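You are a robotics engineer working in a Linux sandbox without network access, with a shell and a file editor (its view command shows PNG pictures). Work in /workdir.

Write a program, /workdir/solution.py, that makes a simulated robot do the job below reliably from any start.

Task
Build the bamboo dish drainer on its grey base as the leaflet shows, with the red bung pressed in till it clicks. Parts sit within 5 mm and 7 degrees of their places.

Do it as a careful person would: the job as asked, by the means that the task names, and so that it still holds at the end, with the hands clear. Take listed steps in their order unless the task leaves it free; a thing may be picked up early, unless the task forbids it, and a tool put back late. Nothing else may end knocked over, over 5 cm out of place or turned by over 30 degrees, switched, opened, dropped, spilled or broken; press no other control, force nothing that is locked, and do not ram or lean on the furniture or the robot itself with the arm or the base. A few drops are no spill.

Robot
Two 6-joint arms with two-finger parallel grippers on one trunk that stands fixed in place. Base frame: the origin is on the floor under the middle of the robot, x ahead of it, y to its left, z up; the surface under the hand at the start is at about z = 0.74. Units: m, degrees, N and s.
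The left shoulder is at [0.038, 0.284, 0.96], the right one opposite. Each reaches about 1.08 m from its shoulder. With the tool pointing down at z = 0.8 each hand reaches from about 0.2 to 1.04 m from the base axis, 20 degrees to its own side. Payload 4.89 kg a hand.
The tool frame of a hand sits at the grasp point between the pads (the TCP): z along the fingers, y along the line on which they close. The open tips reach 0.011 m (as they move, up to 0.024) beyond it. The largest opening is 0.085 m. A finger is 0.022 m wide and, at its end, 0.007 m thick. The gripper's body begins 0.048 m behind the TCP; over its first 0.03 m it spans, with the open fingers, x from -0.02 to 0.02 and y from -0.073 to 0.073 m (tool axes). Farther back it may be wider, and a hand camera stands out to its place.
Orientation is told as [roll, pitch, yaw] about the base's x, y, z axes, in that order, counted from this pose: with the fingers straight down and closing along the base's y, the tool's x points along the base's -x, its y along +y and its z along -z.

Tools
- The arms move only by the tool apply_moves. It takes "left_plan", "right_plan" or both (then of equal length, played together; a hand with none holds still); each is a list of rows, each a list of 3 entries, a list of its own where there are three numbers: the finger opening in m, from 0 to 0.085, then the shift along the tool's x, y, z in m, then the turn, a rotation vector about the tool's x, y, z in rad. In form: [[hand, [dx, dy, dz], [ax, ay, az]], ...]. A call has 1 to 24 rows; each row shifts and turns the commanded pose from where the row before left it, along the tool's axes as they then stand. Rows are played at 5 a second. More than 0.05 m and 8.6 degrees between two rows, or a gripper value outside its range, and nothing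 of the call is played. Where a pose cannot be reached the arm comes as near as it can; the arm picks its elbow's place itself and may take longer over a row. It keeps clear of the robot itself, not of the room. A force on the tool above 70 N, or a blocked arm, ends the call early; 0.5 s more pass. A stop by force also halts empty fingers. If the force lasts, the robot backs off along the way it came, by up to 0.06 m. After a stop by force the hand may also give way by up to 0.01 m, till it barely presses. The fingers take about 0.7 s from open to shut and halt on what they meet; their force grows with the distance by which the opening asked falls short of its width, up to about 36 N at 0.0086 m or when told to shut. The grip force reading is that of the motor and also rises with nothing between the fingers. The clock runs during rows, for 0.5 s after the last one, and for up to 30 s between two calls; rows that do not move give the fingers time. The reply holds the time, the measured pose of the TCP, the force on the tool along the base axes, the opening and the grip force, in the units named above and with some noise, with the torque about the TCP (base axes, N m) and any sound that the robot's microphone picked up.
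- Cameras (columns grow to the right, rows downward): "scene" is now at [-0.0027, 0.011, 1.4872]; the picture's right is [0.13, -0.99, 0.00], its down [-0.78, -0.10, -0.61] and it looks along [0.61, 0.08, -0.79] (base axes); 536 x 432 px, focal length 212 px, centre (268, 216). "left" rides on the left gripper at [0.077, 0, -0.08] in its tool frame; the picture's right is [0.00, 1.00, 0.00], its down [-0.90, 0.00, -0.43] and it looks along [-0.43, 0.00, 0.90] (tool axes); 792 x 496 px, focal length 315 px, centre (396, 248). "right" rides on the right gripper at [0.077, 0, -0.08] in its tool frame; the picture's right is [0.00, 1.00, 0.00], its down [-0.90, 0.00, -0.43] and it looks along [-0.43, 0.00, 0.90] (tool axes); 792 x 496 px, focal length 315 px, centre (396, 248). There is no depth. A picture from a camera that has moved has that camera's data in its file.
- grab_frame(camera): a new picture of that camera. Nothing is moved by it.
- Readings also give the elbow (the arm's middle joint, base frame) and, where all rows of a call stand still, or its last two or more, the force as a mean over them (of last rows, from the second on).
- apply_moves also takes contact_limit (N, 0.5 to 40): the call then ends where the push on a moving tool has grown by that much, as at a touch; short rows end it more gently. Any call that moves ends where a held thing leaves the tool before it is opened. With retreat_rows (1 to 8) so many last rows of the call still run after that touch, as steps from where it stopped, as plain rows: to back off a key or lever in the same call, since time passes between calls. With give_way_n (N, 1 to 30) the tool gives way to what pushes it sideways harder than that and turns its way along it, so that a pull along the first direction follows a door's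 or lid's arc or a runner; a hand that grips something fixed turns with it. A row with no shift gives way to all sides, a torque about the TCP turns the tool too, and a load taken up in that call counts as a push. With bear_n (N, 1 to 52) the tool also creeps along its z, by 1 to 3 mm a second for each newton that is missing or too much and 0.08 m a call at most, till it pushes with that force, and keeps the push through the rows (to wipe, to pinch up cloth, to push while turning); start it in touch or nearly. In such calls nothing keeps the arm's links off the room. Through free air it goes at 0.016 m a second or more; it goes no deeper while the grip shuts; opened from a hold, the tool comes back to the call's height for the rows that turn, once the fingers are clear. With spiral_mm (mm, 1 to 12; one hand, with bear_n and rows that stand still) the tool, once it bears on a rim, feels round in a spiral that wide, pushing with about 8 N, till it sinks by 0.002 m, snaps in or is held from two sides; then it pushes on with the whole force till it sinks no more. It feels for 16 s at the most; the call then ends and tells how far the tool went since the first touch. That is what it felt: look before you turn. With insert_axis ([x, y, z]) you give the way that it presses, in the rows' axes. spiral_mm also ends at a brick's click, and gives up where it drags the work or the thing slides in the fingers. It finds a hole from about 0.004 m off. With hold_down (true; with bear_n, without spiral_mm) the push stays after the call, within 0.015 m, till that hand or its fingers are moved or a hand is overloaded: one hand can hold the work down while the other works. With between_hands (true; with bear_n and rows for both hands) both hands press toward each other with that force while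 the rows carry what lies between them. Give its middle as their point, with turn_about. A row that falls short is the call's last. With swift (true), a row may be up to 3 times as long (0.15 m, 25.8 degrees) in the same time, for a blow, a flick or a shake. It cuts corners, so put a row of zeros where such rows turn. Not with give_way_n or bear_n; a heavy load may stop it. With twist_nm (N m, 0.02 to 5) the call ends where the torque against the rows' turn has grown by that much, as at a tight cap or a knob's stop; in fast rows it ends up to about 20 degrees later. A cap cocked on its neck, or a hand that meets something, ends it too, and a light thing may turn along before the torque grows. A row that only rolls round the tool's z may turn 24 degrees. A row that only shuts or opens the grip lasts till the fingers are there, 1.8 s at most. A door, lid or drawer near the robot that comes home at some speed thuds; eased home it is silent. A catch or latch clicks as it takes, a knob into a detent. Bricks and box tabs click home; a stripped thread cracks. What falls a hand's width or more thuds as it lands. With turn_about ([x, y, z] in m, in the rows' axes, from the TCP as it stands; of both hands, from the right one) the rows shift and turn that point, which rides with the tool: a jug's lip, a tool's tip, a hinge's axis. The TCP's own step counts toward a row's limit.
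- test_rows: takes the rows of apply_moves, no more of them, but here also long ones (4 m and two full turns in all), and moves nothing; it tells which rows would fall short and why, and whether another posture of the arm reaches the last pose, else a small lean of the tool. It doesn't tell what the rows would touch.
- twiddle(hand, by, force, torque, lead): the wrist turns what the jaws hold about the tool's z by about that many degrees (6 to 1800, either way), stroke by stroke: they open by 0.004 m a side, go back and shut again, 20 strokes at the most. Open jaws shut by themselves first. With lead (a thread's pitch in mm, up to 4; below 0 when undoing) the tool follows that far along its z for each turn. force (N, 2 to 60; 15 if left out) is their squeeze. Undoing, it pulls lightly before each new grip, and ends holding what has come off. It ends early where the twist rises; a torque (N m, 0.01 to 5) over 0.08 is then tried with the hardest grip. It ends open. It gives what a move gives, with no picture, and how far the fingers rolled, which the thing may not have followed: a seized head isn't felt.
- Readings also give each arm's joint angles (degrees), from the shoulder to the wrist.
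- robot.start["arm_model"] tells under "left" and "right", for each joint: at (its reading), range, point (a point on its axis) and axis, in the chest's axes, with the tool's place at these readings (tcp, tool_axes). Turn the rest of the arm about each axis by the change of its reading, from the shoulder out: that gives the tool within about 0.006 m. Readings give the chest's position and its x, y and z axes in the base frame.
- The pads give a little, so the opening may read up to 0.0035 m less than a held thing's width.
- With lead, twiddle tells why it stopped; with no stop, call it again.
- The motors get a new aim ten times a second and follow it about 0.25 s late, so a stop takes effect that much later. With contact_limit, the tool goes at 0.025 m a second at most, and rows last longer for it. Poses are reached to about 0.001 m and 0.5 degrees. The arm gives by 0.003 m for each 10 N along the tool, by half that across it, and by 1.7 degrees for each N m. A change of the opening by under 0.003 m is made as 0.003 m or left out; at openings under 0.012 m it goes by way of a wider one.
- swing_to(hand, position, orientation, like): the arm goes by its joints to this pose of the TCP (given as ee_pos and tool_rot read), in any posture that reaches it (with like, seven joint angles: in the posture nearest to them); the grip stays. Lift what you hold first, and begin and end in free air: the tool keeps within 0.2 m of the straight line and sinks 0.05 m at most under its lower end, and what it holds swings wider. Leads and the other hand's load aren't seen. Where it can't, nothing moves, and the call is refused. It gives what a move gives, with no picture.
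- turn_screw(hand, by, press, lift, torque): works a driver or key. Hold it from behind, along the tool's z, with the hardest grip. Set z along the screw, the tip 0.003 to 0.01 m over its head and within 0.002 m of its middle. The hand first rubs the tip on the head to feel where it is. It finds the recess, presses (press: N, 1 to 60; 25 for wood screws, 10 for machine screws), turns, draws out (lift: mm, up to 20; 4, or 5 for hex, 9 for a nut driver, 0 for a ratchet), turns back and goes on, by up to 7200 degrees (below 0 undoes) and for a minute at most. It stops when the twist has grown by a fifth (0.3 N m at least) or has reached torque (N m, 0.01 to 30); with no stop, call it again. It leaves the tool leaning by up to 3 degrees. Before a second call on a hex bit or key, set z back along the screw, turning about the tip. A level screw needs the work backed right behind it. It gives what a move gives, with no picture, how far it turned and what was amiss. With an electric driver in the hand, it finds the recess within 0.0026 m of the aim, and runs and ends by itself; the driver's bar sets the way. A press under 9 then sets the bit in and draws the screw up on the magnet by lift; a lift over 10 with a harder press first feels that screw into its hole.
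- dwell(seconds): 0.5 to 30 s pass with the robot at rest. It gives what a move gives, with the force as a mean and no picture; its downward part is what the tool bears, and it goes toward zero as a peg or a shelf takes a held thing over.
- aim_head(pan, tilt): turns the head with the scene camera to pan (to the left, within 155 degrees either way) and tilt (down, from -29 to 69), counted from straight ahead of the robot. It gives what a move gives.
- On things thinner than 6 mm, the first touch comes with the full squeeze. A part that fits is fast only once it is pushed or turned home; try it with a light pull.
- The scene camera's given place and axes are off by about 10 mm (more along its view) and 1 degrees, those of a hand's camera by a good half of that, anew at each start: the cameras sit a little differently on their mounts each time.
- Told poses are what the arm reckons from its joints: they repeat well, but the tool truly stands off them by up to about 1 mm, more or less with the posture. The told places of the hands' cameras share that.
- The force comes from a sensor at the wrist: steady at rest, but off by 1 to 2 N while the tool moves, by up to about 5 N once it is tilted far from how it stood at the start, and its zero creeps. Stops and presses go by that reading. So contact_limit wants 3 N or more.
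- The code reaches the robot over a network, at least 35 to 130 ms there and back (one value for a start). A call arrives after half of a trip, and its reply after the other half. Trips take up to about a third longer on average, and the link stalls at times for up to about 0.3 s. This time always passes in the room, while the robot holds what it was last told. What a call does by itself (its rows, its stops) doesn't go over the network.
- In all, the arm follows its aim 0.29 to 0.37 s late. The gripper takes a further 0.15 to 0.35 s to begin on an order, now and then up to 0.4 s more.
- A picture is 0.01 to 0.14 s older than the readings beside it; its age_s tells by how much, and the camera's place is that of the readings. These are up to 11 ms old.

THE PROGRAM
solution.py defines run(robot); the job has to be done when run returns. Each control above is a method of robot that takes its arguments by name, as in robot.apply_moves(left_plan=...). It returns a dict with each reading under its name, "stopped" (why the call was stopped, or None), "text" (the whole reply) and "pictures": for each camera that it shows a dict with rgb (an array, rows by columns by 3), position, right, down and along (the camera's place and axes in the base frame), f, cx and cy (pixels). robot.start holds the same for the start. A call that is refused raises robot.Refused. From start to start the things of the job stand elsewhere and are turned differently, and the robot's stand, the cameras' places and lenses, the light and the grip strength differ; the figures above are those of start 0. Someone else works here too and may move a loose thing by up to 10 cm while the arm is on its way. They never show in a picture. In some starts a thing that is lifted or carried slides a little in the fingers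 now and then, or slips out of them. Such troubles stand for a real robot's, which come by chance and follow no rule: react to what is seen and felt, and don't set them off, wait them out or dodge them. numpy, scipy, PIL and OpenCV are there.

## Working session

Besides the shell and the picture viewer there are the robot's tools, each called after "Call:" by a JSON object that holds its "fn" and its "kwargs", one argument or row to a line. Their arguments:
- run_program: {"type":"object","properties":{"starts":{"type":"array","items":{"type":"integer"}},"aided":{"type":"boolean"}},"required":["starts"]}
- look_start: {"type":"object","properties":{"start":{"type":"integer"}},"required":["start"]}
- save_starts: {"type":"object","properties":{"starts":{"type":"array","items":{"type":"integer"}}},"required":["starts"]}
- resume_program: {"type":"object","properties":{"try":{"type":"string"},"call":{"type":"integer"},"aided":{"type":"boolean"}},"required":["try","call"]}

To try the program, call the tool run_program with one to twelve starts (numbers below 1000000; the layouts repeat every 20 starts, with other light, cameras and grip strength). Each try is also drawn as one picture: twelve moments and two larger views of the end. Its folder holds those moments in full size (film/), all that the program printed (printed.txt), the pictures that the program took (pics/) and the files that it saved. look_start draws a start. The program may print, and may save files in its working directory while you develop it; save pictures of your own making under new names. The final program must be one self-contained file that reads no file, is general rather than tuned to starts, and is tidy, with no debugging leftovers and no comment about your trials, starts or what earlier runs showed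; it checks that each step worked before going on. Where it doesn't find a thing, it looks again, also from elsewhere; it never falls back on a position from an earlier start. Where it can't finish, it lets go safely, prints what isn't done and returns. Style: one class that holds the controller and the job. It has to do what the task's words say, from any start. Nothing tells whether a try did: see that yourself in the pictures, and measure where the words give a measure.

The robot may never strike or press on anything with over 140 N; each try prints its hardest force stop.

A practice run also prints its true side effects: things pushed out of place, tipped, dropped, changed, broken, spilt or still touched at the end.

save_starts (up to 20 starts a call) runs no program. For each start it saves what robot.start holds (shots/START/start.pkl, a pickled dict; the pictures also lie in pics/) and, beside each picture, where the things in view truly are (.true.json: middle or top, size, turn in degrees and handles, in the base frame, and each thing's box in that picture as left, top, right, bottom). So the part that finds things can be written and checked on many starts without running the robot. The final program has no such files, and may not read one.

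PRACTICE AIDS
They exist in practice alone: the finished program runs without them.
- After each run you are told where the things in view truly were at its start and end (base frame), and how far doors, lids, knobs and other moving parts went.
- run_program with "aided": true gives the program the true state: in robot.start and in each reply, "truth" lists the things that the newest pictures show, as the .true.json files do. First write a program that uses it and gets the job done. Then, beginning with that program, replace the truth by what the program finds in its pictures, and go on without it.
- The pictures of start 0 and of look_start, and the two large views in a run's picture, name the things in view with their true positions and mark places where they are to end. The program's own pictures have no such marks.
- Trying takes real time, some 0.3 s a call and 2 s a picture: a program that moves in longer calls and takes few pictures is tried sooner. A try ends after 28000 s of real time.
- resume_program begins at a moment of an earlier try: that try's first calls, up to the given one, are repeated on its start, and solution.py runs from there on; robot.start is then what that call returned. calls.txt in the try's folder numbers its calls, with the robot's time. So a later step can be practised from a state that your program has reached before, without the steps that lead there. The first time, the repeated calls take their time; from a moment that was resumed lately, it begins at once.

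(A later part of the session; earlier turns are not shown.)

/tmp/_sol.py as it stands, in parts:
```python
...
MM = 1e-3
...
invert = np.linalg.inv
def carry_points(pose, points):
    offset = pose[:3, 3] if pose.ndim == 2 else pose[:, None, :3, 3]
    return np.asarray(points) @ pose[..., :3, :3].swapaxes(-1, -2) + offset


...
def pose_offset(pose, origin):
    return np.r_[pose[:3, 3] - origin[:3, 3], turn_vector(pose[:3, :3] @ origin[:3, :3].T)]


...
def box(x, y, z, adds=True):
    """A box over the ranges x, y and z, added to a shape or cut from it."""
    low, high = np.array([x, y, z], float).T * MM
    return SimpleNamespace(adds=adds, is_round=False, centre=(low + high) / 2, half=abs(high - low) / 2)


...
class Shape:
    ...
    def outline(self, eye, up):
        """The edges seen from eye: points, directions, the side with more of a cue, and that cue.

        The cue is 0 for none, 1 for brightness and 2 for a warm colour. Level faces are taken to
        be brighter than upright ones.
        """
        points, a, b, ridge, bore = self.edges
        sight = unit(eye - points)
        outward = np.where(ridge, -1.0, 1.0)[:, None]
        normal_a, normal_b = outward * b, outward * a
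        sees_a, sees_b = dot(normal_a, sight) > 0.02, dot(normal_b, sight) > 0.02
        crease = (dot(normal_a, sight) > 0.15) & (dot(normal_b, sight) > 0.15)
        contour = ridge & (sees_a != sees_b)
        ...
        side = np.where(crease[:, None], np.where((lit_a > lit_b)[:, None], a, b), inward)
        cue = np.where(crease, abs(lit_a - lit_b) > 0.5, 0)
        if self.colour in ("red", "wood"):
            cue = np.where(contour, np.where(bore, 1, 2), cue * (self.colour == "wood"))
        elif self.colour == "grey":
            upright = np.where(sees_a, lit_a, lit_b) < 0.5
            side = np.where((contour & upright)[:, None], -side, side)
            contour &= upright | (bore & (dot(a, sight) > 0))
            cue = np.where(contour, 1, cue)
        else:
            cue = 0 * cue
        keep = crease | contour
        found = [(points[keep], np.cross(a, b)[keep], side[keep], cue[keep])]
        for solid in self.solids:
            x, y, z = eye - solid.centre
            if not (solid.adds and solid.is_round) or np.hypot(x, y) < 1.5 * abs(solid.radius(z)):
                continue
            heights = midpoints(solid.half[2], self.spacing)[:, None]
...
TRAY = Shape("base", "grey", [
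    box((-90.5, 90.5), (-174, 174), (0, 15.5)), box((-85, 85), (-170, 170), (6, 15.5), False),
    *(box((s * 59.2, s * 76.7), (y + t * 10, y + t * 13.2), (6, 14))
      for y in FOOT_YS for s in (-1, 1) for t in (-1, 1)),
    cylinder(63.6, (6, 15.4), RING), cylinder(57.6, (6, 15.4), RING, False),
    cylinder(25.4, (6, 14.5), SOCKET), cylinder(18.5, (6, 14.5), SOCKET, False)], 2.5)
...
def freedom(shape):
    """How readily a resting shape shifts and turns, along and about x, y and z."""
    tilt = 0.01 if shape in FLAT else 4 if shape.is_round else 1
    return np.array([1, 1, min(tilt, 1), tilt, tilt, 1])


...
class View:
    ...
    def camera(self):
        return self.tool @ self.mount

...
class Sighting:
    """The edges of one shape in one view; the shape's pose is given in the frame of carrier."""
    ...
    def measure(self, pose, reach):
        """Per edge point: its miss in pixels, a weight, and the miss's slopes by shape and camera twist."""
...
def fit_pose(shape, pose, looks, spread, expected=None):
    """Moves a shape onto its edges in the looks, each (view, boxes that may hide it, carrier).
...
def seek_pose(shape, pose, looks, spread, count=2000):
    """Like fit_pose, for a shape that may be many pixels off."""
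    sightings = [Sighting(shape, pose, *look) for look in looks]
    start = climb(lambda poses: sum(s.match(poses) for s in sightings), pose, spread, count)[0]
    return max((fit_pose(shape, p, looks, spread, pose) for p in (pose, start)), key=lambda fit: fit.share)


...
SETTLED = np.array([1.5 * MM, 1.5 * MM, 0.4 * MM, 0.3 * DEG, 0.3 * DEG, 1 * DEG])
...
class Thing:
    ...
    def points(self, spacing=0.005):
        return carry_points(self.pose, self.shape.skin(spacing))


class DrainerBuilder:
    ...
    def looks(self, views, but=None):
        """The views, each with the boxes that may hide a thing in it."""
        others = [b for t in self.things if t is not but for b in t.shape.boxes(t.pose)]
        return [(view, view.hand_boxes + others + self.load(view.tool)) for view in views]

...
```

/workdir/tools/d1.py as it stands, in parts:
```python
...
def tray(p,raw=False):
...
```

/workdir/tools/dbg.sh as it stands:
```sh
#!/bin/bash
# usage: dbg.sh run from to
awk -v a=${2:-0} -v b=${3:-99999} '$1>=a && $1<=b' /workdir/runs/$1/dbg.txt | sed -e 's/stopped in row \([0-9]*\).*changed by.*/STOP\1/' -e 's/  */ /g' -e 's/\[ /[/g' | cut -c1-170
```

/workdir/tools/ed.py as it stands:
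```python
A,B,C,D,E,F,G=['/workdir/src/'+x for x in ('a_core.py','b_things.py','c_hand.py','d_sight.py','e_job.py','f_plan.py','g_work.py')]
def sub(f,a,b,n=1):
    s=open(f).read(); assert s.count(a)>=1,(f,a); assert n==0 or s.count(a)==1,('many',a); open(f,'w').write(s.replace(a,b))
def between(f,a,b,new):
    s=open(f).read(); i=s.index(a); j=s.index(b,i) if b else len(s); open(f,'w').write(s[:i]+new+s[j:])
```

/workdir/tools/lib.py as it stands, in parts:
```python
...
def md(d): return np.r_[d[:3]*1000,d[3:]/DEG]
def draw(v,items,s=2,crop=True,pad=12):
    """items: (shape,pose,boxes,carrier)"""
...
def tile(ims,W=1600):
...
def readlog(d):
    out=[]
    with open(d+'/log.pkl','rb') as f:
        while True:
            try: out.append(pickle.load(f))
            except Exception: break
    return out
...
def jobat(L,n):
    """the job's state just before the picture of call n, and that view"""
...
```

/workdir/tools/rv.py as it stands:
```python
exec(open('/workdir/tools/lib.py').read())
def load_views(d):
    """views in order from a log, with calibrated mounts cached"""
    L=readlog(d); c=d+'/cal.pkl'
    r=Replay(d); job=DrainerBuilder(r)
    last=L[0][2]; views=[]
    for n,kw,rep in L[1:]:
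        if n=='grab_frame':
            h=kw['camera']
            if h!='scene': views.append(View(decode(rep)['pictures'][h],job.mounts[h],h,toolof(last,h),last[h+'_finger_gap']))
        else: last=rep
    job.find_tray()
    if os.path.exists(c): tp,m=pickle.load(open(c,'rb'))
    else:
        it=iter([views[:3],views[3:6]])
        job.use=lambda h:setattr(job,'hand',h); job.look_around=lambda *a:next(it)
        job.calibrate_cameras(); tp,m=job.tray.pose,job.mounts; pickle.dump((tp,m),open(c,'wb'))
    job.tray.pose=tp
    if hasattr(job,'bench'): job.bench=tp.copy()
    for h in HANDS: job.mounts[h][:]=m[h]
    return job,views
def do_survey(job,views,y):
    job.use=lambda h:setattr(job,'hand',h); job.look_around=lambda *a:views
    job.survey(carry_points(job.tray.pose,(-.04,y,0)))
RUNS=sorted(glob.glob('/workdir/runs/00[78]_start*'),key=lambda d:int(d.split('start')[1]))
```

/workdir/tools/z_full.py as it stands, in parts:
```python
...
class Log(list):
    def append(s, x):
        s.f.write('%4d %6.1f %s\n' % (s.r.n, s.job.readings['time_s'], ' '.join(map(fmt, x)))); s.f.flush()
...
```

View /workdir/v/a.png

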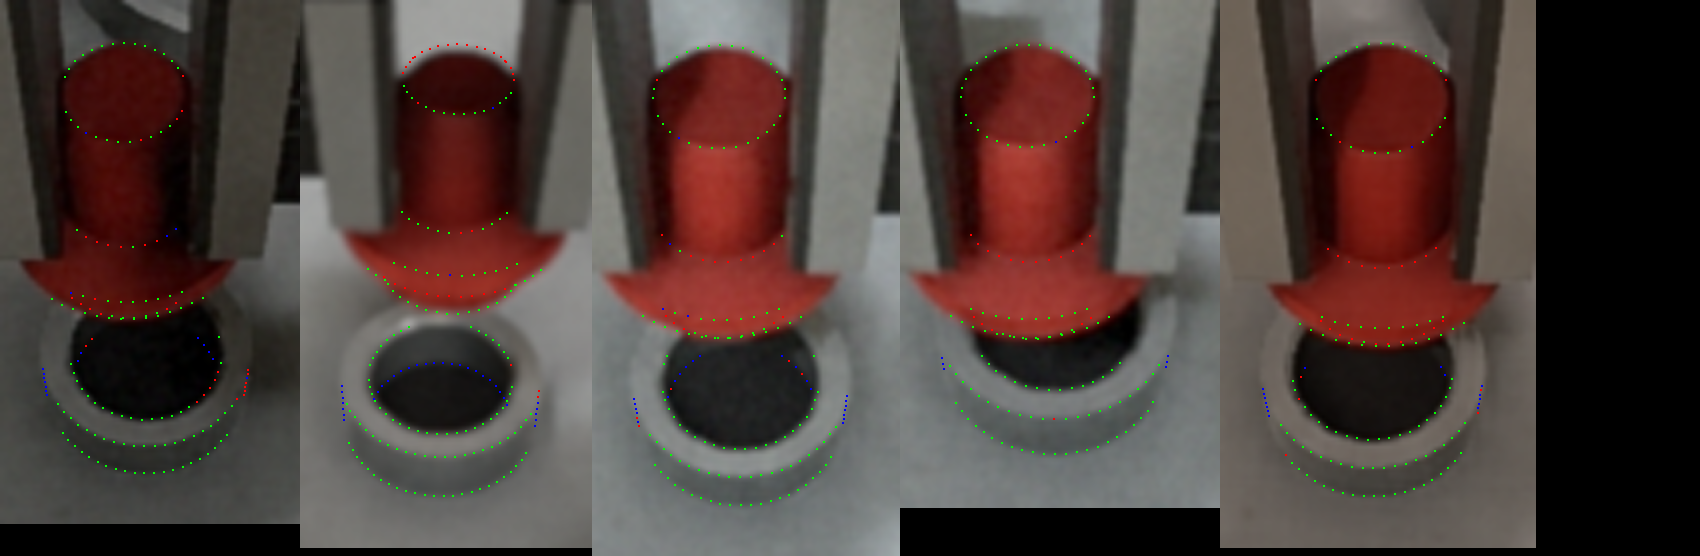

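```bash
cd /workdir; cat > /tmp/q.py <<'E'
exec(open('/workdir/tools/lib.py').read())
ims=[]
for r,n,c in ((2,34,(400,250,560,380)),(4,36,(330,270,490,400)),(5,34,(340,260,500,390)),(19,34,(340,260,500,390))):
    L=readlog('runs/010_start%d'%r); job,v=jobat(L,n)
    lk=job.looks([v],job.tray)
    f=fit_pose(TRAY,job.tray.pose,lk,SETTLED*freedom(TRAY))
    s=5
    im=draw(v,[(TRAY,f.pose,lk[0][1],np.eye(4))],s=s,crop=False)
    im=im[c[1]*s:c[3]*s,c[0]*s:c[2]*s].astype(float); im=np.clip(im*255/np.percentile(im,99),0,255).astype('u1')
    ims.append(im)
cv2.imwrite('v/a.png',tile(ims,1600))
E
python3 /tmp/q.py; for r in 4 2; do tools/dbg.sh 010_start$r 0 60 | grep "review base"; done
```

```text
 27 73.6 review base 0.91 2093 [0.35 -0.79 -0. -0. 0. -0.02]
 30 88.6 review base 0.63 248 [0.69 3.98 -0. 0. 0. 0.02]
 36 100.7 review base 0.50 677 [-1.76 -2.63 0. -0. -0. 0.39]
 47 125.4 review base 0.92 2579 [0.74 -1.26 -0. 0. 0. -0.37]
 55 143.1 review base 0.71 212 [0.2 0.29 -0. -0. 0. 0.01]
 59 150.9 review base 0.57 218 [-0.1 0.45 -0. -0. -0. 0.06]
 27 72.6 review base 0.87 2473 [1.23 1.36 0. 0. -0. -0.07]
 34 92.5 review base 0.45 379 [-1.18 -1.32 0. -0. 0. 0.4 ]
 51 127.4 review base 0.91 2609 [0.38 0.05 0. 0. 0. -0.33]
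 59 144.8 review base 0.80 216 [-0.77 0.41 -0. -0. -0. 0.05]
```

View /workdir/v/a.png

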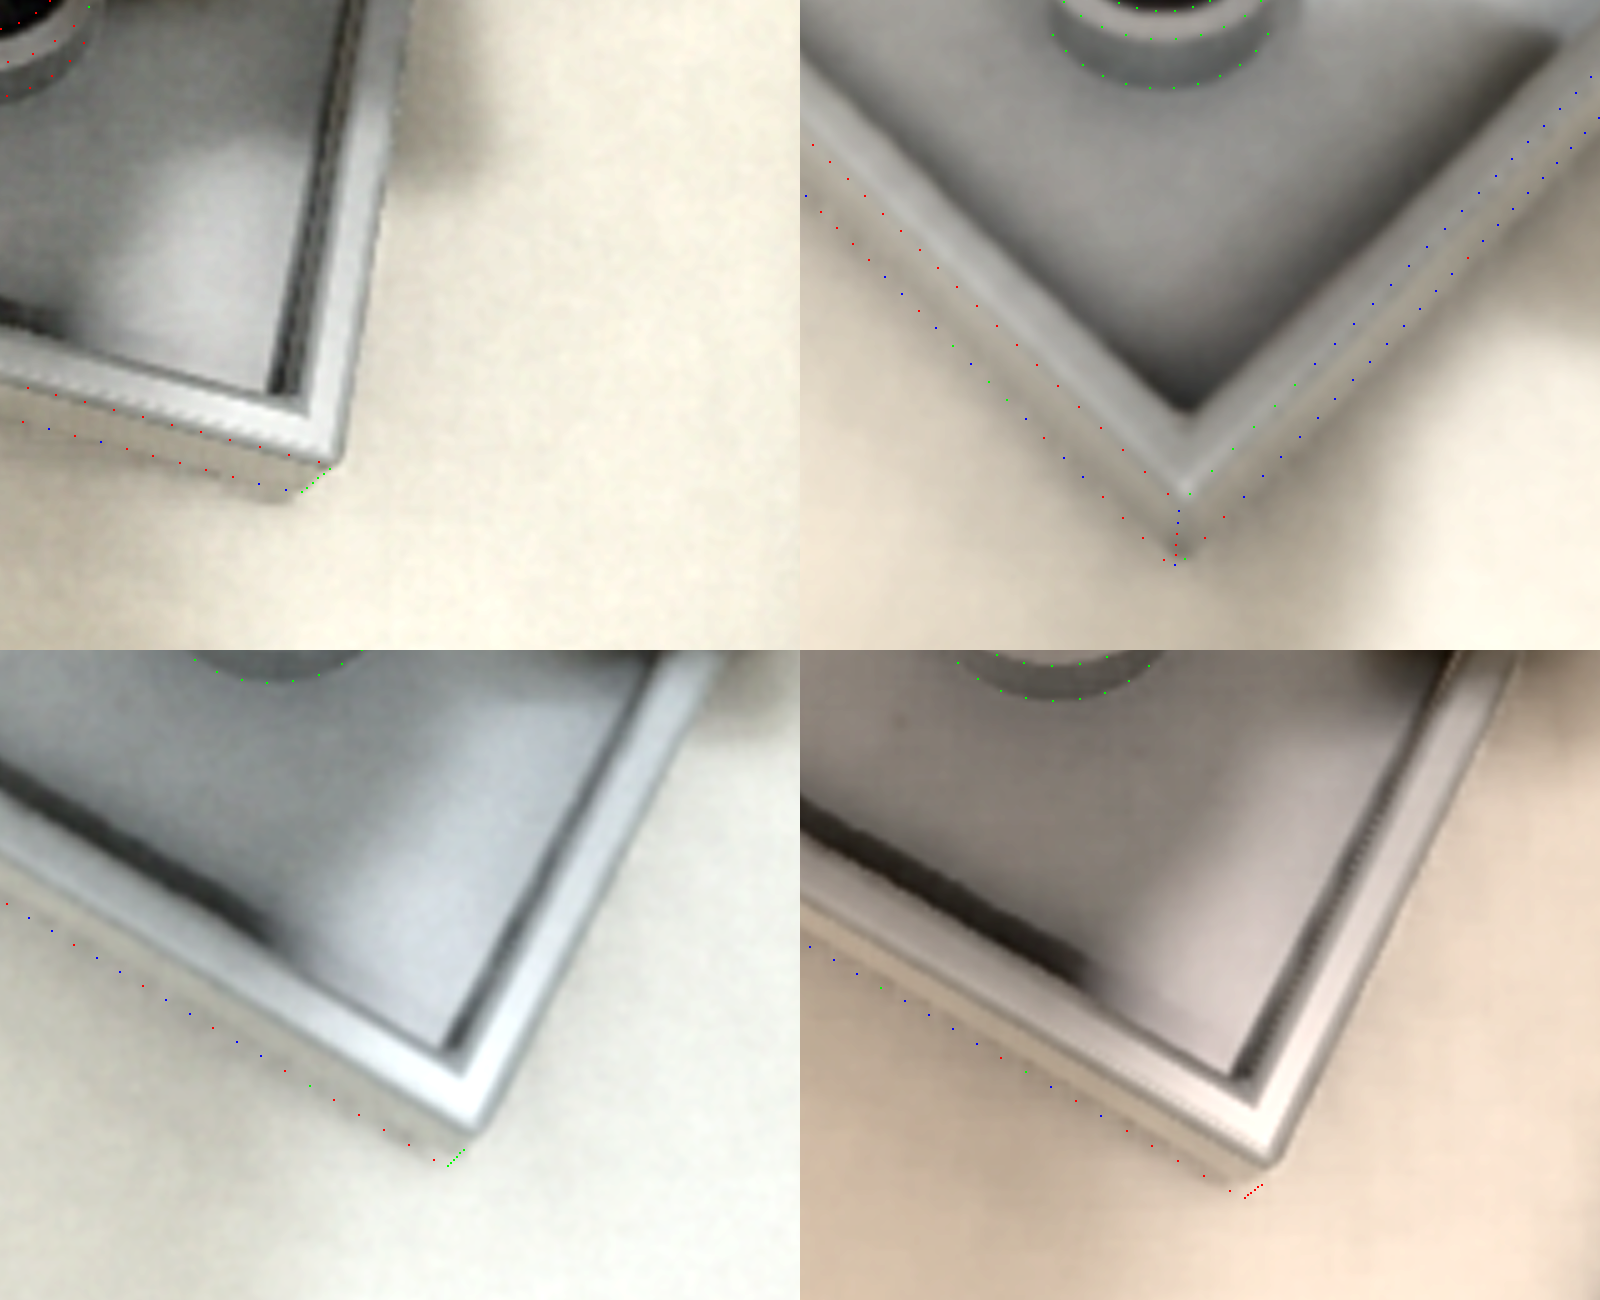

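```bash
cd /workdir; cat > /tmp/q.py <<'E'
exec(open('/workdir/tools/lib.py').read())
V=[]
for r in (2,4,5,19):
    L=readlog('runs/010_start%d'%r)
    for n in range(len(L)):
        if L[n][0]=='grab_frame' and L[n][2]['snap']['bench'] is not None and n>14 and (n<100 or n>225):
            job,v=jobat(L,n); lk=job.looks([v],job.tray); 
            f=fit_pose(TRAY,job.tray.pose,lk,SETTLED*freedom(TRAY))
            if f.count>150: V.append((r,n,job.tray.pose,lk,v))
print(len(V))
# residuals of the outer top edge, with pose from the inner features only
import copy
INNER=copy.copy(TRAY); k=~(abs(TRAY.edges[0][:,:2])>TRAY.high[:2]-MM).any(1); INNER.edges=tuple(e[k] for e in TRAY.edges)
class Rim:
    def __init__(s,axis,sign,cue,z,d):
        t=np.linspace(-.95,.95,80); p=np.zeros((80,3)); p[:,axis]=sign*d; p[:,1-axis]=t*TRAY.high[1-axis]; p[:,2]=z
        s.o=p,np.tile(np.eye(3)[1-axis],(80,1)),np.tile(sign*np.eye(3)[axis],(80,1)),np.full(80,cue)
    def outline(s,eye,up): return s.o
rows=[]
for r,n,p,lk,v in V:
    f0=fit_pose(TRAY,p,lk,SETTLED*freedom(TRAY)); f=seek_pose(INNER,p,lk,SETTLED*freedom(TRAY))
    out=''
    eye=carry_points(invert(f.pose),v.camera[:3,3])
    for axis in (0,1):
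        for sign in (-1,1):
            s=Sighting(Rim(axis,sign,2,.0155,TRAY.high[axis]),f.pose,*lk[0]); m,w,J,_=s.measure(f.pose,2.5)
            if (w>.3).sum()>15 and f.share>.7:
                d=(m/J[:,axis])[w>.3]*sign*1000; dist=np.linalg.norm(eye-s.points,axis=1).mean()
                rows.append((axis,sign,np.median(d),np.std(d),(w>.3).mean(),(eye[axis]*sign-TRAY.high[axis])/dist,dist))
    print(r,n,'%.2f %d | %.2f %d'%(f0.share,f0.count,f.share,f.count),md(pose_offset(f.pose,f0.pose))[[0,1,5]])
rows=np.array(rows)
for axis in (0,1):
  for sign in (-1,1):
    for lo,hi in ((-1,0),(0,.3),(.3,1)):
      q=rows[(rows[:,0]==axis)&(rows[:,1]==sign)&(rows[:,5]>lo)&(rows[:,5]<hi)]
      if len(q): print(axis,sign,lo,hi,len(q),np.percentile(q[:,2],[15,50,85]),np.median(q[:,3:],0))
E
OMP_NUM_THREADS=1 python3 /tmp/q.py
```

```text
118
2 16 0.88 685 | 0.98 417 [-0.18 -0.84  0.04]
2 18 0.86 663 | 0.97 367 [-0.43 -0.24  0.13]
2 23 0.98 235 | 0.97 155 [-0.43 -0.22  0.2 ]
2 25 0.91 1246 | 0.94 831 [-0.13  0.41 -0.02]
2 27 0.97 994 | 0.97 838 [ 0.02  0.37 -0.01]
2 34 0.45 378 | 0.81 214 [ 0.4  -0.41 -0.44]
2 47 0.85 864 | 0.97 723 [-0.1   0.02 -0.04]
2 49 0.93 958 | 0.97 617 [-0.26  0.25 -0.01]
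2 51 0.97 795 | 0.97 640 [ 0.02  0.3  -0.04]
2 54 0.35 282 | 0.69 114 [-0.04 -0.51  0.06]
2 59 0.81 216 | 0.81 216 [0. 0. 0.]
2 63 0.80 236 | 0.80 236 [0. 0. 0.]
2 65 0.49 219 | 0.68 76 [-0.37 -0.15  0.23]
2 70 0.86 348 | 0.87 348 [0. 0. 0.]
2 74 0.84 348 | 0.84 348 [-0.  0. -0.]
2 76 0.45 167 | 0.59 37 [ 1.41 -1.37  0.54]
2 81 0.66 279 | 0.69 275 [-0.03  1.92  0.05]
2 86 0.70 280 | 0.70 280 [0. 0. 0.]
2 93 0.66 267 | 0.66 269 [0.06 1.76 0.05]
2 97 0.66 279 | 0.67 275 [-0.    0.36 -0.01]
2 227 0.97 406 | 0.95 272 [-0.05  0.02  0.03]
2 232 0.70 542 | 0.70 542 [0. 0. 0.]
2 236 0.67 532 | 0.67 532 [0. 0. 0.]
2 238 0.89 655 | 0.86 499 [ 0.04  0.06 -0.03]
2 243 0.86 584 | 0.91 434 [-0.77 -0.12  0.22]
2 247 0.87 595 | 0.91 444 [-0.67 -0.09  0.18]
2 249 0.92 573 | 0.96 219 [ 0.34  0.29 -0.21]
2 254 0.49 246 | 0.49 246 [0. 0. 0.]
2 258 0.40 266 | 0.44 256 [0.25 0.2  0.28]
2 260 0.93 541 | 0.94 388 [-0.86  0.01  0.09]
2 262 0.94 412 | 0.94 269 [-0.86 -0.07  0.03]
2 264 0.98 227 | 0.98 227 [0. 0. 0.]
4 16 0.88 976 | 0.93 768 [ 0.04 -0.73  0.02]
4 18 0.91 880 | 0.97 517 [-0.52 -0.22  0.12]
4 25 0.93 1051 | 0.90 673 [-0.61  0.03  0.  ]
4 27 0.88 895 | 0.89 723 [-0.02 -0.01 -0.02]
4 30 0.45 262 | 0.62 248 [ 1.31  3.94 -0.4 ]
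4 36 0.50 677 | 0.79 345 [ 0.9  -0.43 -0.43]
4 43 0.85 758 | 0.93 666 [-0.07 -0.03 -0.04]
4 45 0.95 913 | 0.95 624 [-0.72  0.04  0.04]
4 47 0.96 909 | 0.96 753 [ 0.    0.05 -0.01]
4 50 0.47 243 | 0.72 92 [ 0.1  -0.77 -0.18]
4 55 0.71 212 | 0.71 212 [0. 0. 0.]
4 59 0.57 218 | 0.57 218 [-0.02  0.01 -0.01]
4 61 0.58 183 | 0.73 62 [ 0.23 -0.51  0.06]
4 66 0.84 326 | 0.86 325 [ 0.    0.01 -0.  ]
4 70 0.80 326 | 0.80 327 [ 0.    0.01 -0.  ]
4 77 0.65 269 | 0.65 269 [0. 0. 0.]
4 81 0.65 288 | 0.67 286 [-0.04  0.03  0.04]
4 88 0.61 262 | 0.61 262 [0. 0. 0.]
4 92 0.62 276 | 0.62 276 [0. 0. 0.]
4 95 0.94 478 | 0.93 356 [-0.03 -0.08  0.03]
4 228 0.72 592 | 0.92 446 [-1.06 -0.16  0.45]
4 230 0.79 442 | 0.83 246 [ 0.35  0.06 -0.27]
4 235 0.41 193 | 0.53 185 [ 1.08 -0.51  0.08]
4 239 0.58 168 | 0.78 139 [1.29 0.3  0.33]
4 241 0.84 515 | 0.94 366 [-0.18  0.    0.03]
4 243 0.74 408 | 0.95 278 [-0.81  0.09  0.25]
4 245 0.87 433 | 0.87 433 [0. 0. 0.]
5 16 0.87 612 | 0.96 430 [-0.04 -0.82  0.06]
5 18 0.88 743 | 0.98 397 [-0.62 -0.18  0.1 ]
5 23 0.98 237 | 0.97 157 [ 0.22 -0.1  -0.08]
5 25 0.95 1256 | 0.94 837 [-0.29  0.14 -0.  ]
5 27 0.90 992 | 0.91 836 [ 0.01  0.16 -0.01]
5 34 0.62 403 | 0.69 274 [ 0.75 -0.09 -0.21]
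5 45 0.60 341 | 0.76 191 [ 0.88 -0.04 -0.26]
5 54 0.82 878 | 0.96 721 [-0.14  0.01 -0.03]
5 56 0.96 993 | 0.96 646 [-0.51  0.28  0.01]
5 58 0.98 900 | 0.98 743 [-0.01  0.1  -0.  ]
5 61 0.53 244 | 0.68 120 [-0.03 -0.82 -0.15]
5 66 0.69 227 | 0.69 227 [0. 0. 0.]
5 70 0.74 236 | 0.78 240 [ 0.04 -0.24  0.07]
5 72 0.50 239 | 0.58 84 [-0.1  -0.36  0.13]
5 77 0.87 318 | 0.87 318 [0. 0. 0.]
5 81 0.88 320 | 0.89 320 [-0. -0.  0.]
5 88 0.69 264 | 0.69 264 [0. 0. 0.]
5 92 0.65 290 | 0.65 290 [0. 0. 0.]
5 94 0.49 158 | 0.67 32 [ 0.92 -0.95  0.24]
5 99 0.71 259 | 0.71 259 [0. 0. 0.]
5 227 0.74 532 | 0.74 532 [0. 0. 0.]
5 229 0.95 398 | 0.95 264 [-0.18 -0.05  0.09]
5 234 0.83 582 | 0.93 433 [-1.01 -0.14  0.36]
5 238 0.80 593 | 0.95 443 [-0.81 -0.1   0.29]
5 240 0.89 299 | 0.96 153 [ 0.01  0.04 -0.01]
5 245 0.49 242 | 0.49 242 [ 0.02 -0.02  0.02]
5 249 0.49 270 | 0.51 271 [0.16 0.01 0.11]
5 251 0.87 536 | 0.95 384 [-0.72  0.01  0.1 ]
5 253 0.88 414 | 0.97 264 [-0.83  0.03  0.21]
5 255 1.00 222 | 1.00 222 [-0.02  0.01 -0.01]
19 16 0.96 654 | 0.98 357 [-0.33 -0.51 -0.07]
19 18 0.86 682 | 0.96 375 [-0.19 -0.43  0.08]
19 23 0.98 232 | 0.97 148 [-0.16 -0.22  0.08]
19 25 0.96 1245 | 0.95 830 [-0.41  0.05  0.01]
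19 27 0.92 991 | 0.94 836 [-0.01  0.   -0.01]
19 34 0.75 358 | 0.83 240 [ 0.43 -0.04 -0.14]
19 41 0.83 877 | 0.97 724 [-0.13  0.01 -0.03]
19 43 0.96 1001 | 0.97 651 [-0.48  0.25  0.02]
19 45 0.98 902 | 0.97 746 [ 0.    0.06 -0.01]
19 48 0.45 361 | 0.81 193 [ 0.01 -1.04  0.  ]
19 53 0.79 261 | 0.79 261 [0. 0. 0.]
19 57 0.74 275 | 0.74 276 [-0.01  0.07 -0.  ]
19 59 0.38 298 | 0.84 139 [ 1.09 -1.02 -0.33]
19 64 0.88 379 | 0.88 379 [ 0.03  0.04 -0.02]
19 68 0.85 345 | 0.90 345 [-0.08 -0.08  0.05]
19 70 0.37 177 | 0.51 40 [1.27 0.21 0.51]
19 75 0.58 296 | 0.58 296 [0. 0. 0.]
19 79 0.67 382 | 0.67 379 [ 0.01  0.   -0.01]
19 86 0.59 276 | 0.60 278 [ 0.   -0.39 -0.13]
19 90 0.65 320 | 0.65 320 [0. 0. 0.]
19 93 0.86 583 | 0.97 334 [ 0.21  0.1  -0.06]
19 98 0.98 267 | 0.98 267 [0. 0. 0.]
19 226 0.91 591 | 0.91 441 [-0.76 -0.11  0.23]
19 228 0.95 240 | 0.95 104 [ 1.06  0.24 -0.56]
19 233 0.47 213 | 0.49 214 [ 0.27 -0.12 -0.03]
19 237 0.48 241 | 0.52 240 [0.12 0.04 0.13]
19 239 0.98 536 | 0.96 386 [-0.67 -0.    0.03]
19 241 0.92 413 | 0.86 274 [-1.19 -0.04  0.11]
19 243 0.83 216 | 0.91 216 [ 0.14 -0.04  0.09]
0 -1 -1 0 30 [-1.01 -0.7  -0.35] [ 0.13  1.   -0.12  0.19]
0 -1 0 0.3 42 [-1.09 -0.76 -0.27] [0.46 1.   0.11 0.38]
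0 -1 0.3 1 1 [0.33 0.33 0.33] [0.25 1.   0.3  0.35]
0 1 -1 0 77 [-1.5  -0.99 -0.63] [ 0.21  1.   -0.48  0.41]
1 -1 -1 0 39 [-0.46  0.61  0.77] [ 0.27  1.   -0.32  0.32]
1 -1 0 0.3 12 [-0.54  0.08  0.36] [0.29 1.   0.14 0.35]
1 -1 0.3 1 16 [0.38 0.68 1.23] [0.18 1.   0.58 0.43]
1 1 -1 0 45 [-3.38  0.38  0.63] [ 0.23  1.   -0.65  0.45]
1 1 0.3 1 12 [0.62 0.96 1.11] [0.14 1.   0.53 0.47]
```

```bash
cd /workdir; python3 - <<'E'
exec(open('tools/ed.py').read())
sub(B,'box((-90.5, 90.5), (-174, 174), (0, 15.5))','box((-89.7, 89.7), (-174.6, 174.6), (0, 15.5))')
sub(A,'''            cue = np.where(contour, 1, cue)
        else:''','''            outer = (abs(points) > self.high - MM)[:, :2].any(1)
            crease = np.where(outer, points[:, 2] > self.high[2] - 0.1 * MM, crease)
            contour &= ~outer
            side = np.where(outer[:, None], -(a + b) * (1, 1, 0), side)
            cue = np.where(outer, 2, np.where(contour, 1, cue))
        else:''')
sub(A,'''Level faces are taken to
        be brighter than upright ones.''','''Level faces are taken to
        be brighter than upright ones. The grey tray's outer wall mirrors the bench, so only its top counts.''')
E
cat > /tmp/q.py <<'E'
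exec(open('/workdir/tools/lib.py').read())
ims=[]
for r,n in ((2,34),(2,254),(4,235),(19,75),(4,59),(4,30)):
    L=readlog('runs/010_start%d'%r); job,v=jobat(L,n)
    lk=job.looks([v],job.tray)
    f=fit_pose(TRAY,job.tray.pose,lk,SETTLED*freedom(TRAY)); print(r,f.share,md(pose_offset(f.pose,job.tray.pose)))
    im=draw(v,[(TRAY,f.pose,lk[0][1],np.eye(4))],s=2,crop=False)
    ims.append(im[100:850,400:1200] if n not in (75,59,30) else cv2.resize(im,None,fx=.5,fy=.5,interpolation=cv2.INTER_NEAREST))
cv2.imwrite('v/a.png',tile(ims,1600))
E
python3 /tmp/q.py
```

```text
2 0.8200038751586215 [-1.38 -1.66  0.   -0.   -0.    0.26]
2 0.5544459574957296 [-0.82 -0.21  0.   -0.    0.    0.21]
4 0.5503492192302103 [-0.84  0.64 -0.   -0.    0.    0.37]
19 0.7096443788461785 [-0.34 -0.55  0.    0.    0.    0.02]
4 0.729444495326296 [-0.05  0.56 -0.   -0.    0.   -0.12]
4 0.43432565967419995 [-0.53  0.36  0.   -0.   -0.    0.39]
```

View /workdir/v/a.png

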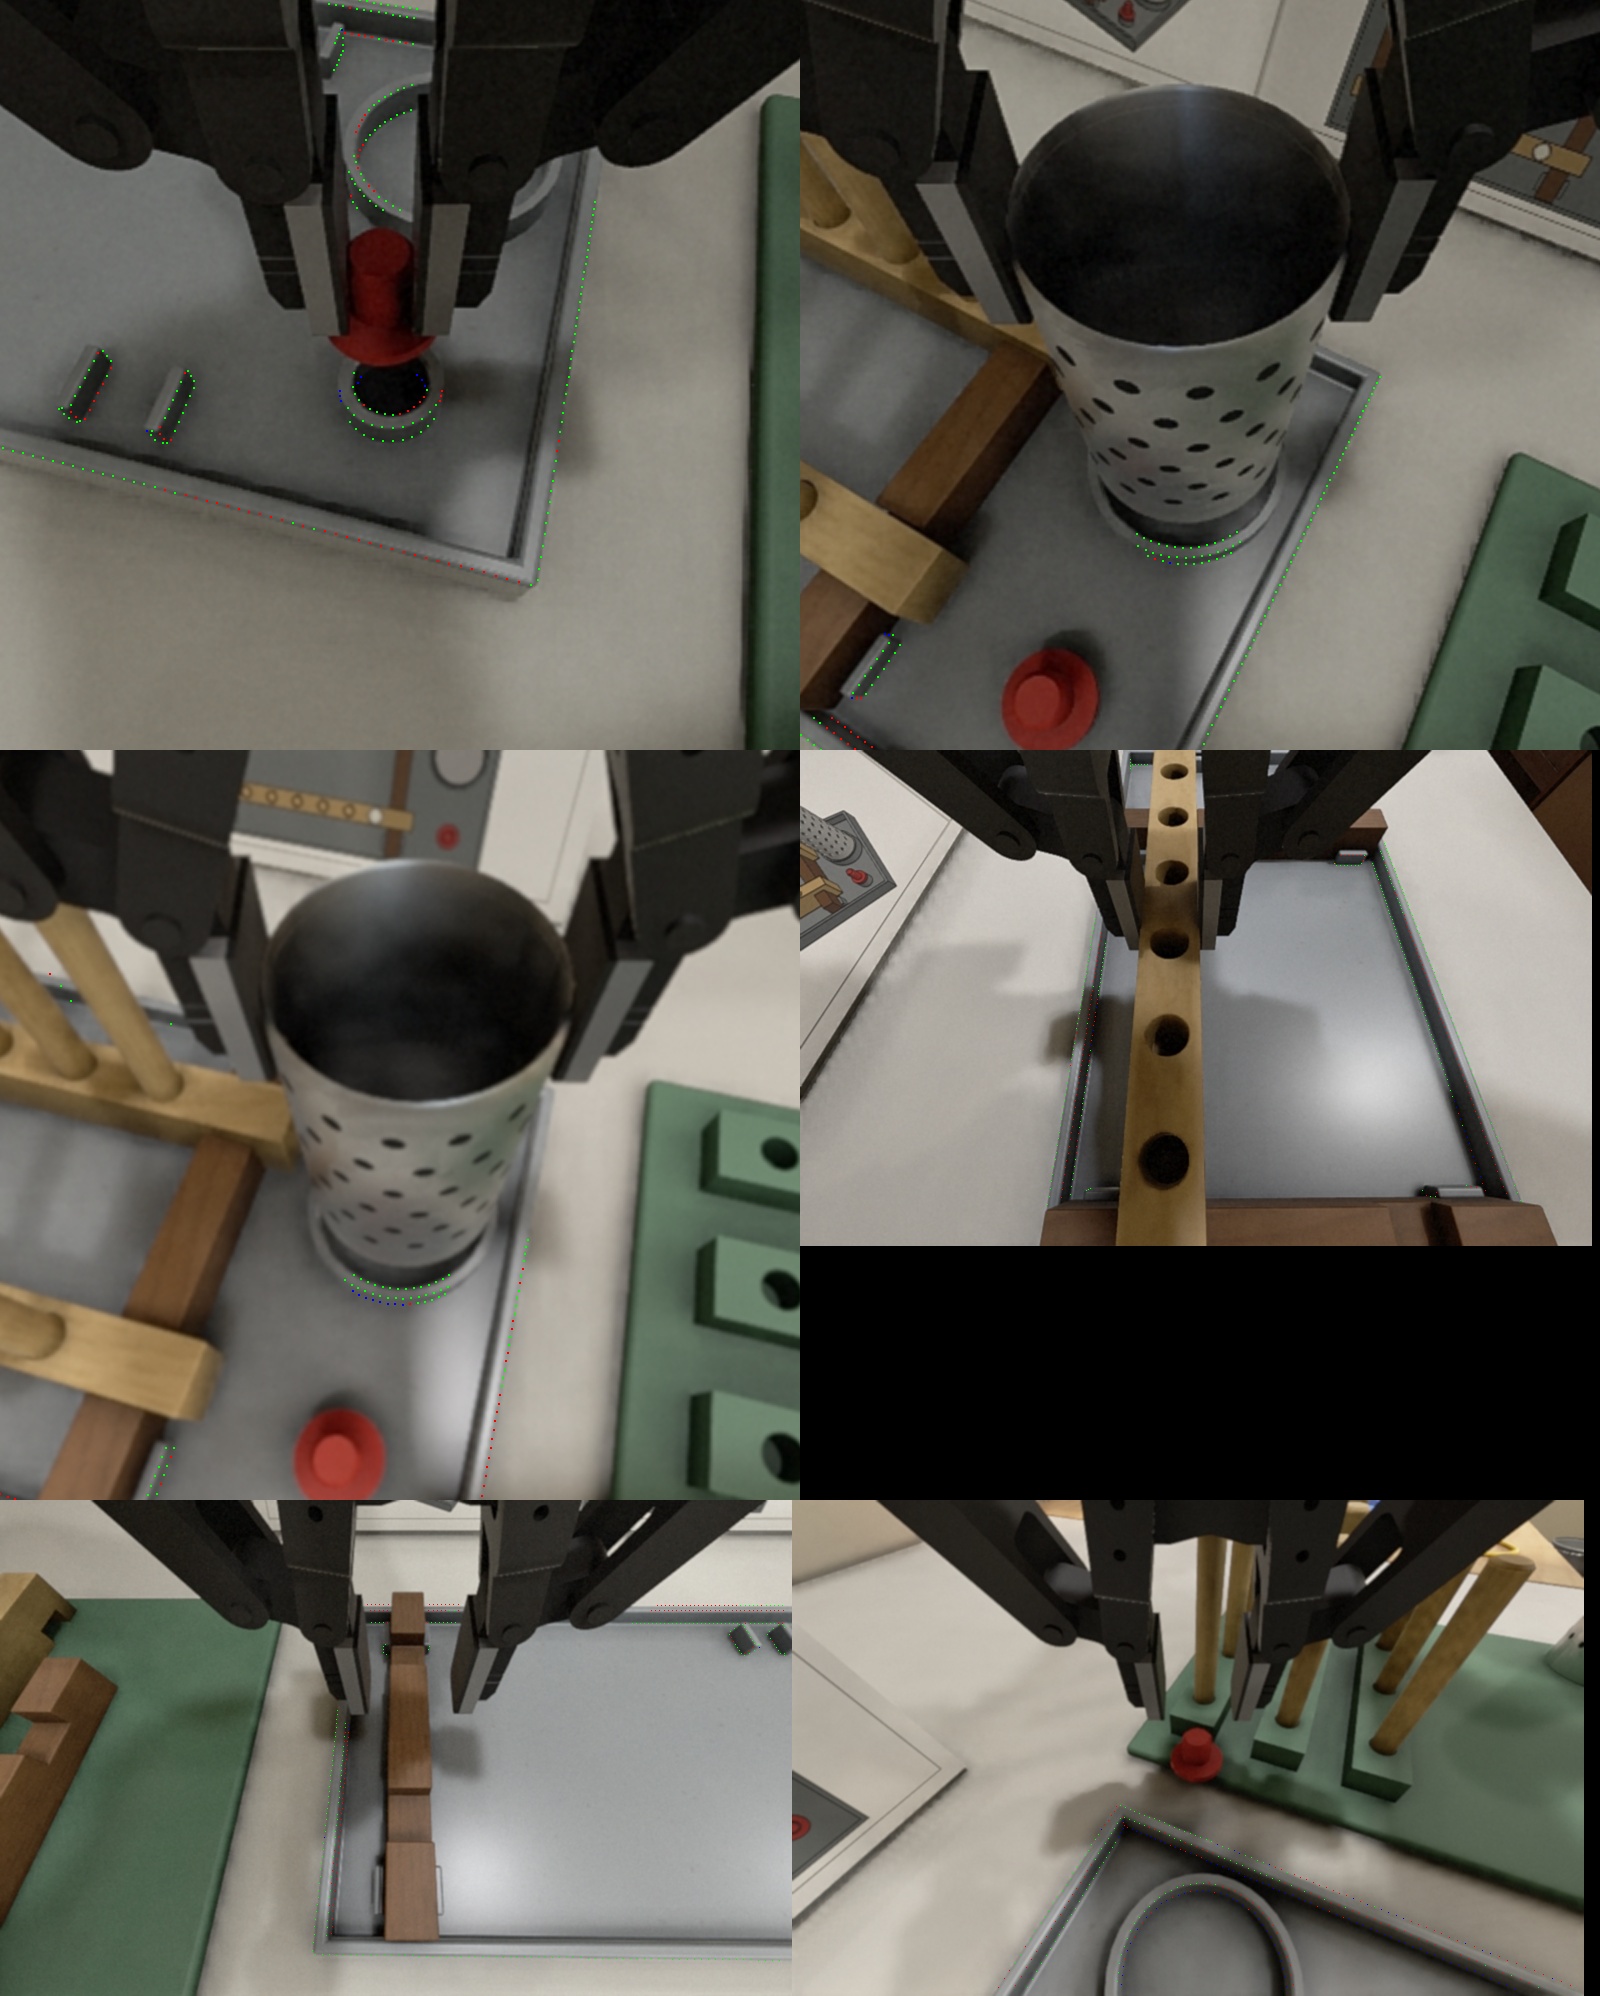

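```bash
cd /workdir; cat tools/ed.py tools/t_plan.py tools/t_survey.py
```

```text
A,B,C,D,E,F,G=['/workdir/src/'+x for x in ('a_core.py','b_things.py','c_hand.py','d_sight.py','e_job.py','f_plan.py','g_work.py')]
def sub(f,a,b,n=1):
    s=open(f).read(); assert s.count(a)>=1,(f,a); assert n==0 or s.count(a)==1,('many',a); open(f,'w').write(s.replace(a,b))
def between(f,a,b,new):
    s=open(f).read(); i=s.index(a); j=s.index(b,i) if b else len(s); open(f,'w').write(s[:i]+new+s[j:])
exec(open('tools/rv.py').read())
SH={s.name:s for s in STOCK}
def desc(p):
    t0=p.thing.pose@p.twin@p.grip.tool; t1=p.goal@p.grip.tool
    f=lambda t:'lean %2.0f roll %4.0f span %.2f'%(angle_between(t[:3,2],-EZ)/DEG,arm_posture(p.hand,t).roll/DEG,arm_posture(p.hand,t).span)
    return '%-5s c%.1f w%.0f gc%.1f open %s | %s | %s'%(p.hand,p.cost,p.grip.width*1000,p.grip.cost,[round(o*1000) for o in p.openings],f(t0),f(t1))
for d in RUNS:
    k=int(d.split('start')[1])
    if str(k) not in sys.argv[1:]: continue
    job,views=load_views(d)
    job.things=[job.tray]+[Thing(SH[n],p) for n,p in pickle.load(open(d+'/things.pkl','rb'))[1:]]
    print('start',k)
    for n in range(30):
        if not job.open_places(): break
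        pl=job.open_places()[0]; t=time.time()
        try: p=job.plan_filling(pl)
        except Mishap as e: print(e); break
        job.hand=p.hand
        if p.cost>1.5 or not p.place or time.time()-t>2: print('  %-11s %s %s %.1fs'%(pl.name,'set  ' if p.place else 'STAGE',desc(p),time.time()-t), '' if p.place else ((p.goal[:3,3]-job.tray.centre)*1000,p.goal[:3,2]))
        g=p.goal
        if not p.place and angle_between(g[:3,2],EZ)<.6: g=make_pose(turn_between(g[:3,2],EZ)@g[:3,:3],g[:3,3])
        p.thing.pose=g; p.thing.pose=job.at_rest(p.thing)
exec(open('tools/rv.py').read())
def truth(k):
    out=[]
    T=json.load(open(glob.glob(f'shots/{k}/pics/*scene.true.json')[0]))
    return T if isinstance(T,list) else T.get('things',T)
for d in RUNS[int(sys.argv[1])::2]:
    job,views=load_views(d); k=int(d.split('start')[1])
    if len(views)<12: continue
    DBG.clear()
    t=time.time(); do_survey(job,views[6:9],.38); do_survey(job,views[9:12],-.37)
    E=[]; DBG[:]=[x for x in DBG if x[0]!="review"]
    for T in truth(k):
        c=[np.array(x.centre-T['centre'])*1000 for x in job.things if x.shape.name in T['name'].split()[-1]]
        E.append(min(c,key=np.linalg.norm) if c else np.ones(3)*99)
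    E=np.array(E)
    print(k,round(time.time()-t),{s.name: job.missing(s) for s in STOCK if job.missing(s)},'maxerr',abs(E).max(0),{n:round(float(min(s for m,s,*c in DBG if m==n)),2) for n,*_ in DBG})
    for n,s,c,p,h in DBG:
        if s<.8 and n not in ("mat","rack"): print("    ",n,round(s,2),c,(p[:3,3]-job.tray.centre)*1000,p[:3,2],h)
    pickle.dump([(t.shape.name,t.pose) for t in job.things],open(d+'/things.pkl','wb'))
    ims=[]
    for v in views[6:12]:
        near=[t for t in job.things if t.shape is not TRAY and (t.centre[1]>job.tray.centre[1])==(v.hand=='left')]
        ims.append(draw(v,[(t.shape,t.pose,job.looks([v],t)[0][1],np.eye(4)) for t in near],2))
    cv2.imwrite('v/sv%s.png'%k,tile(ims,1900))
```

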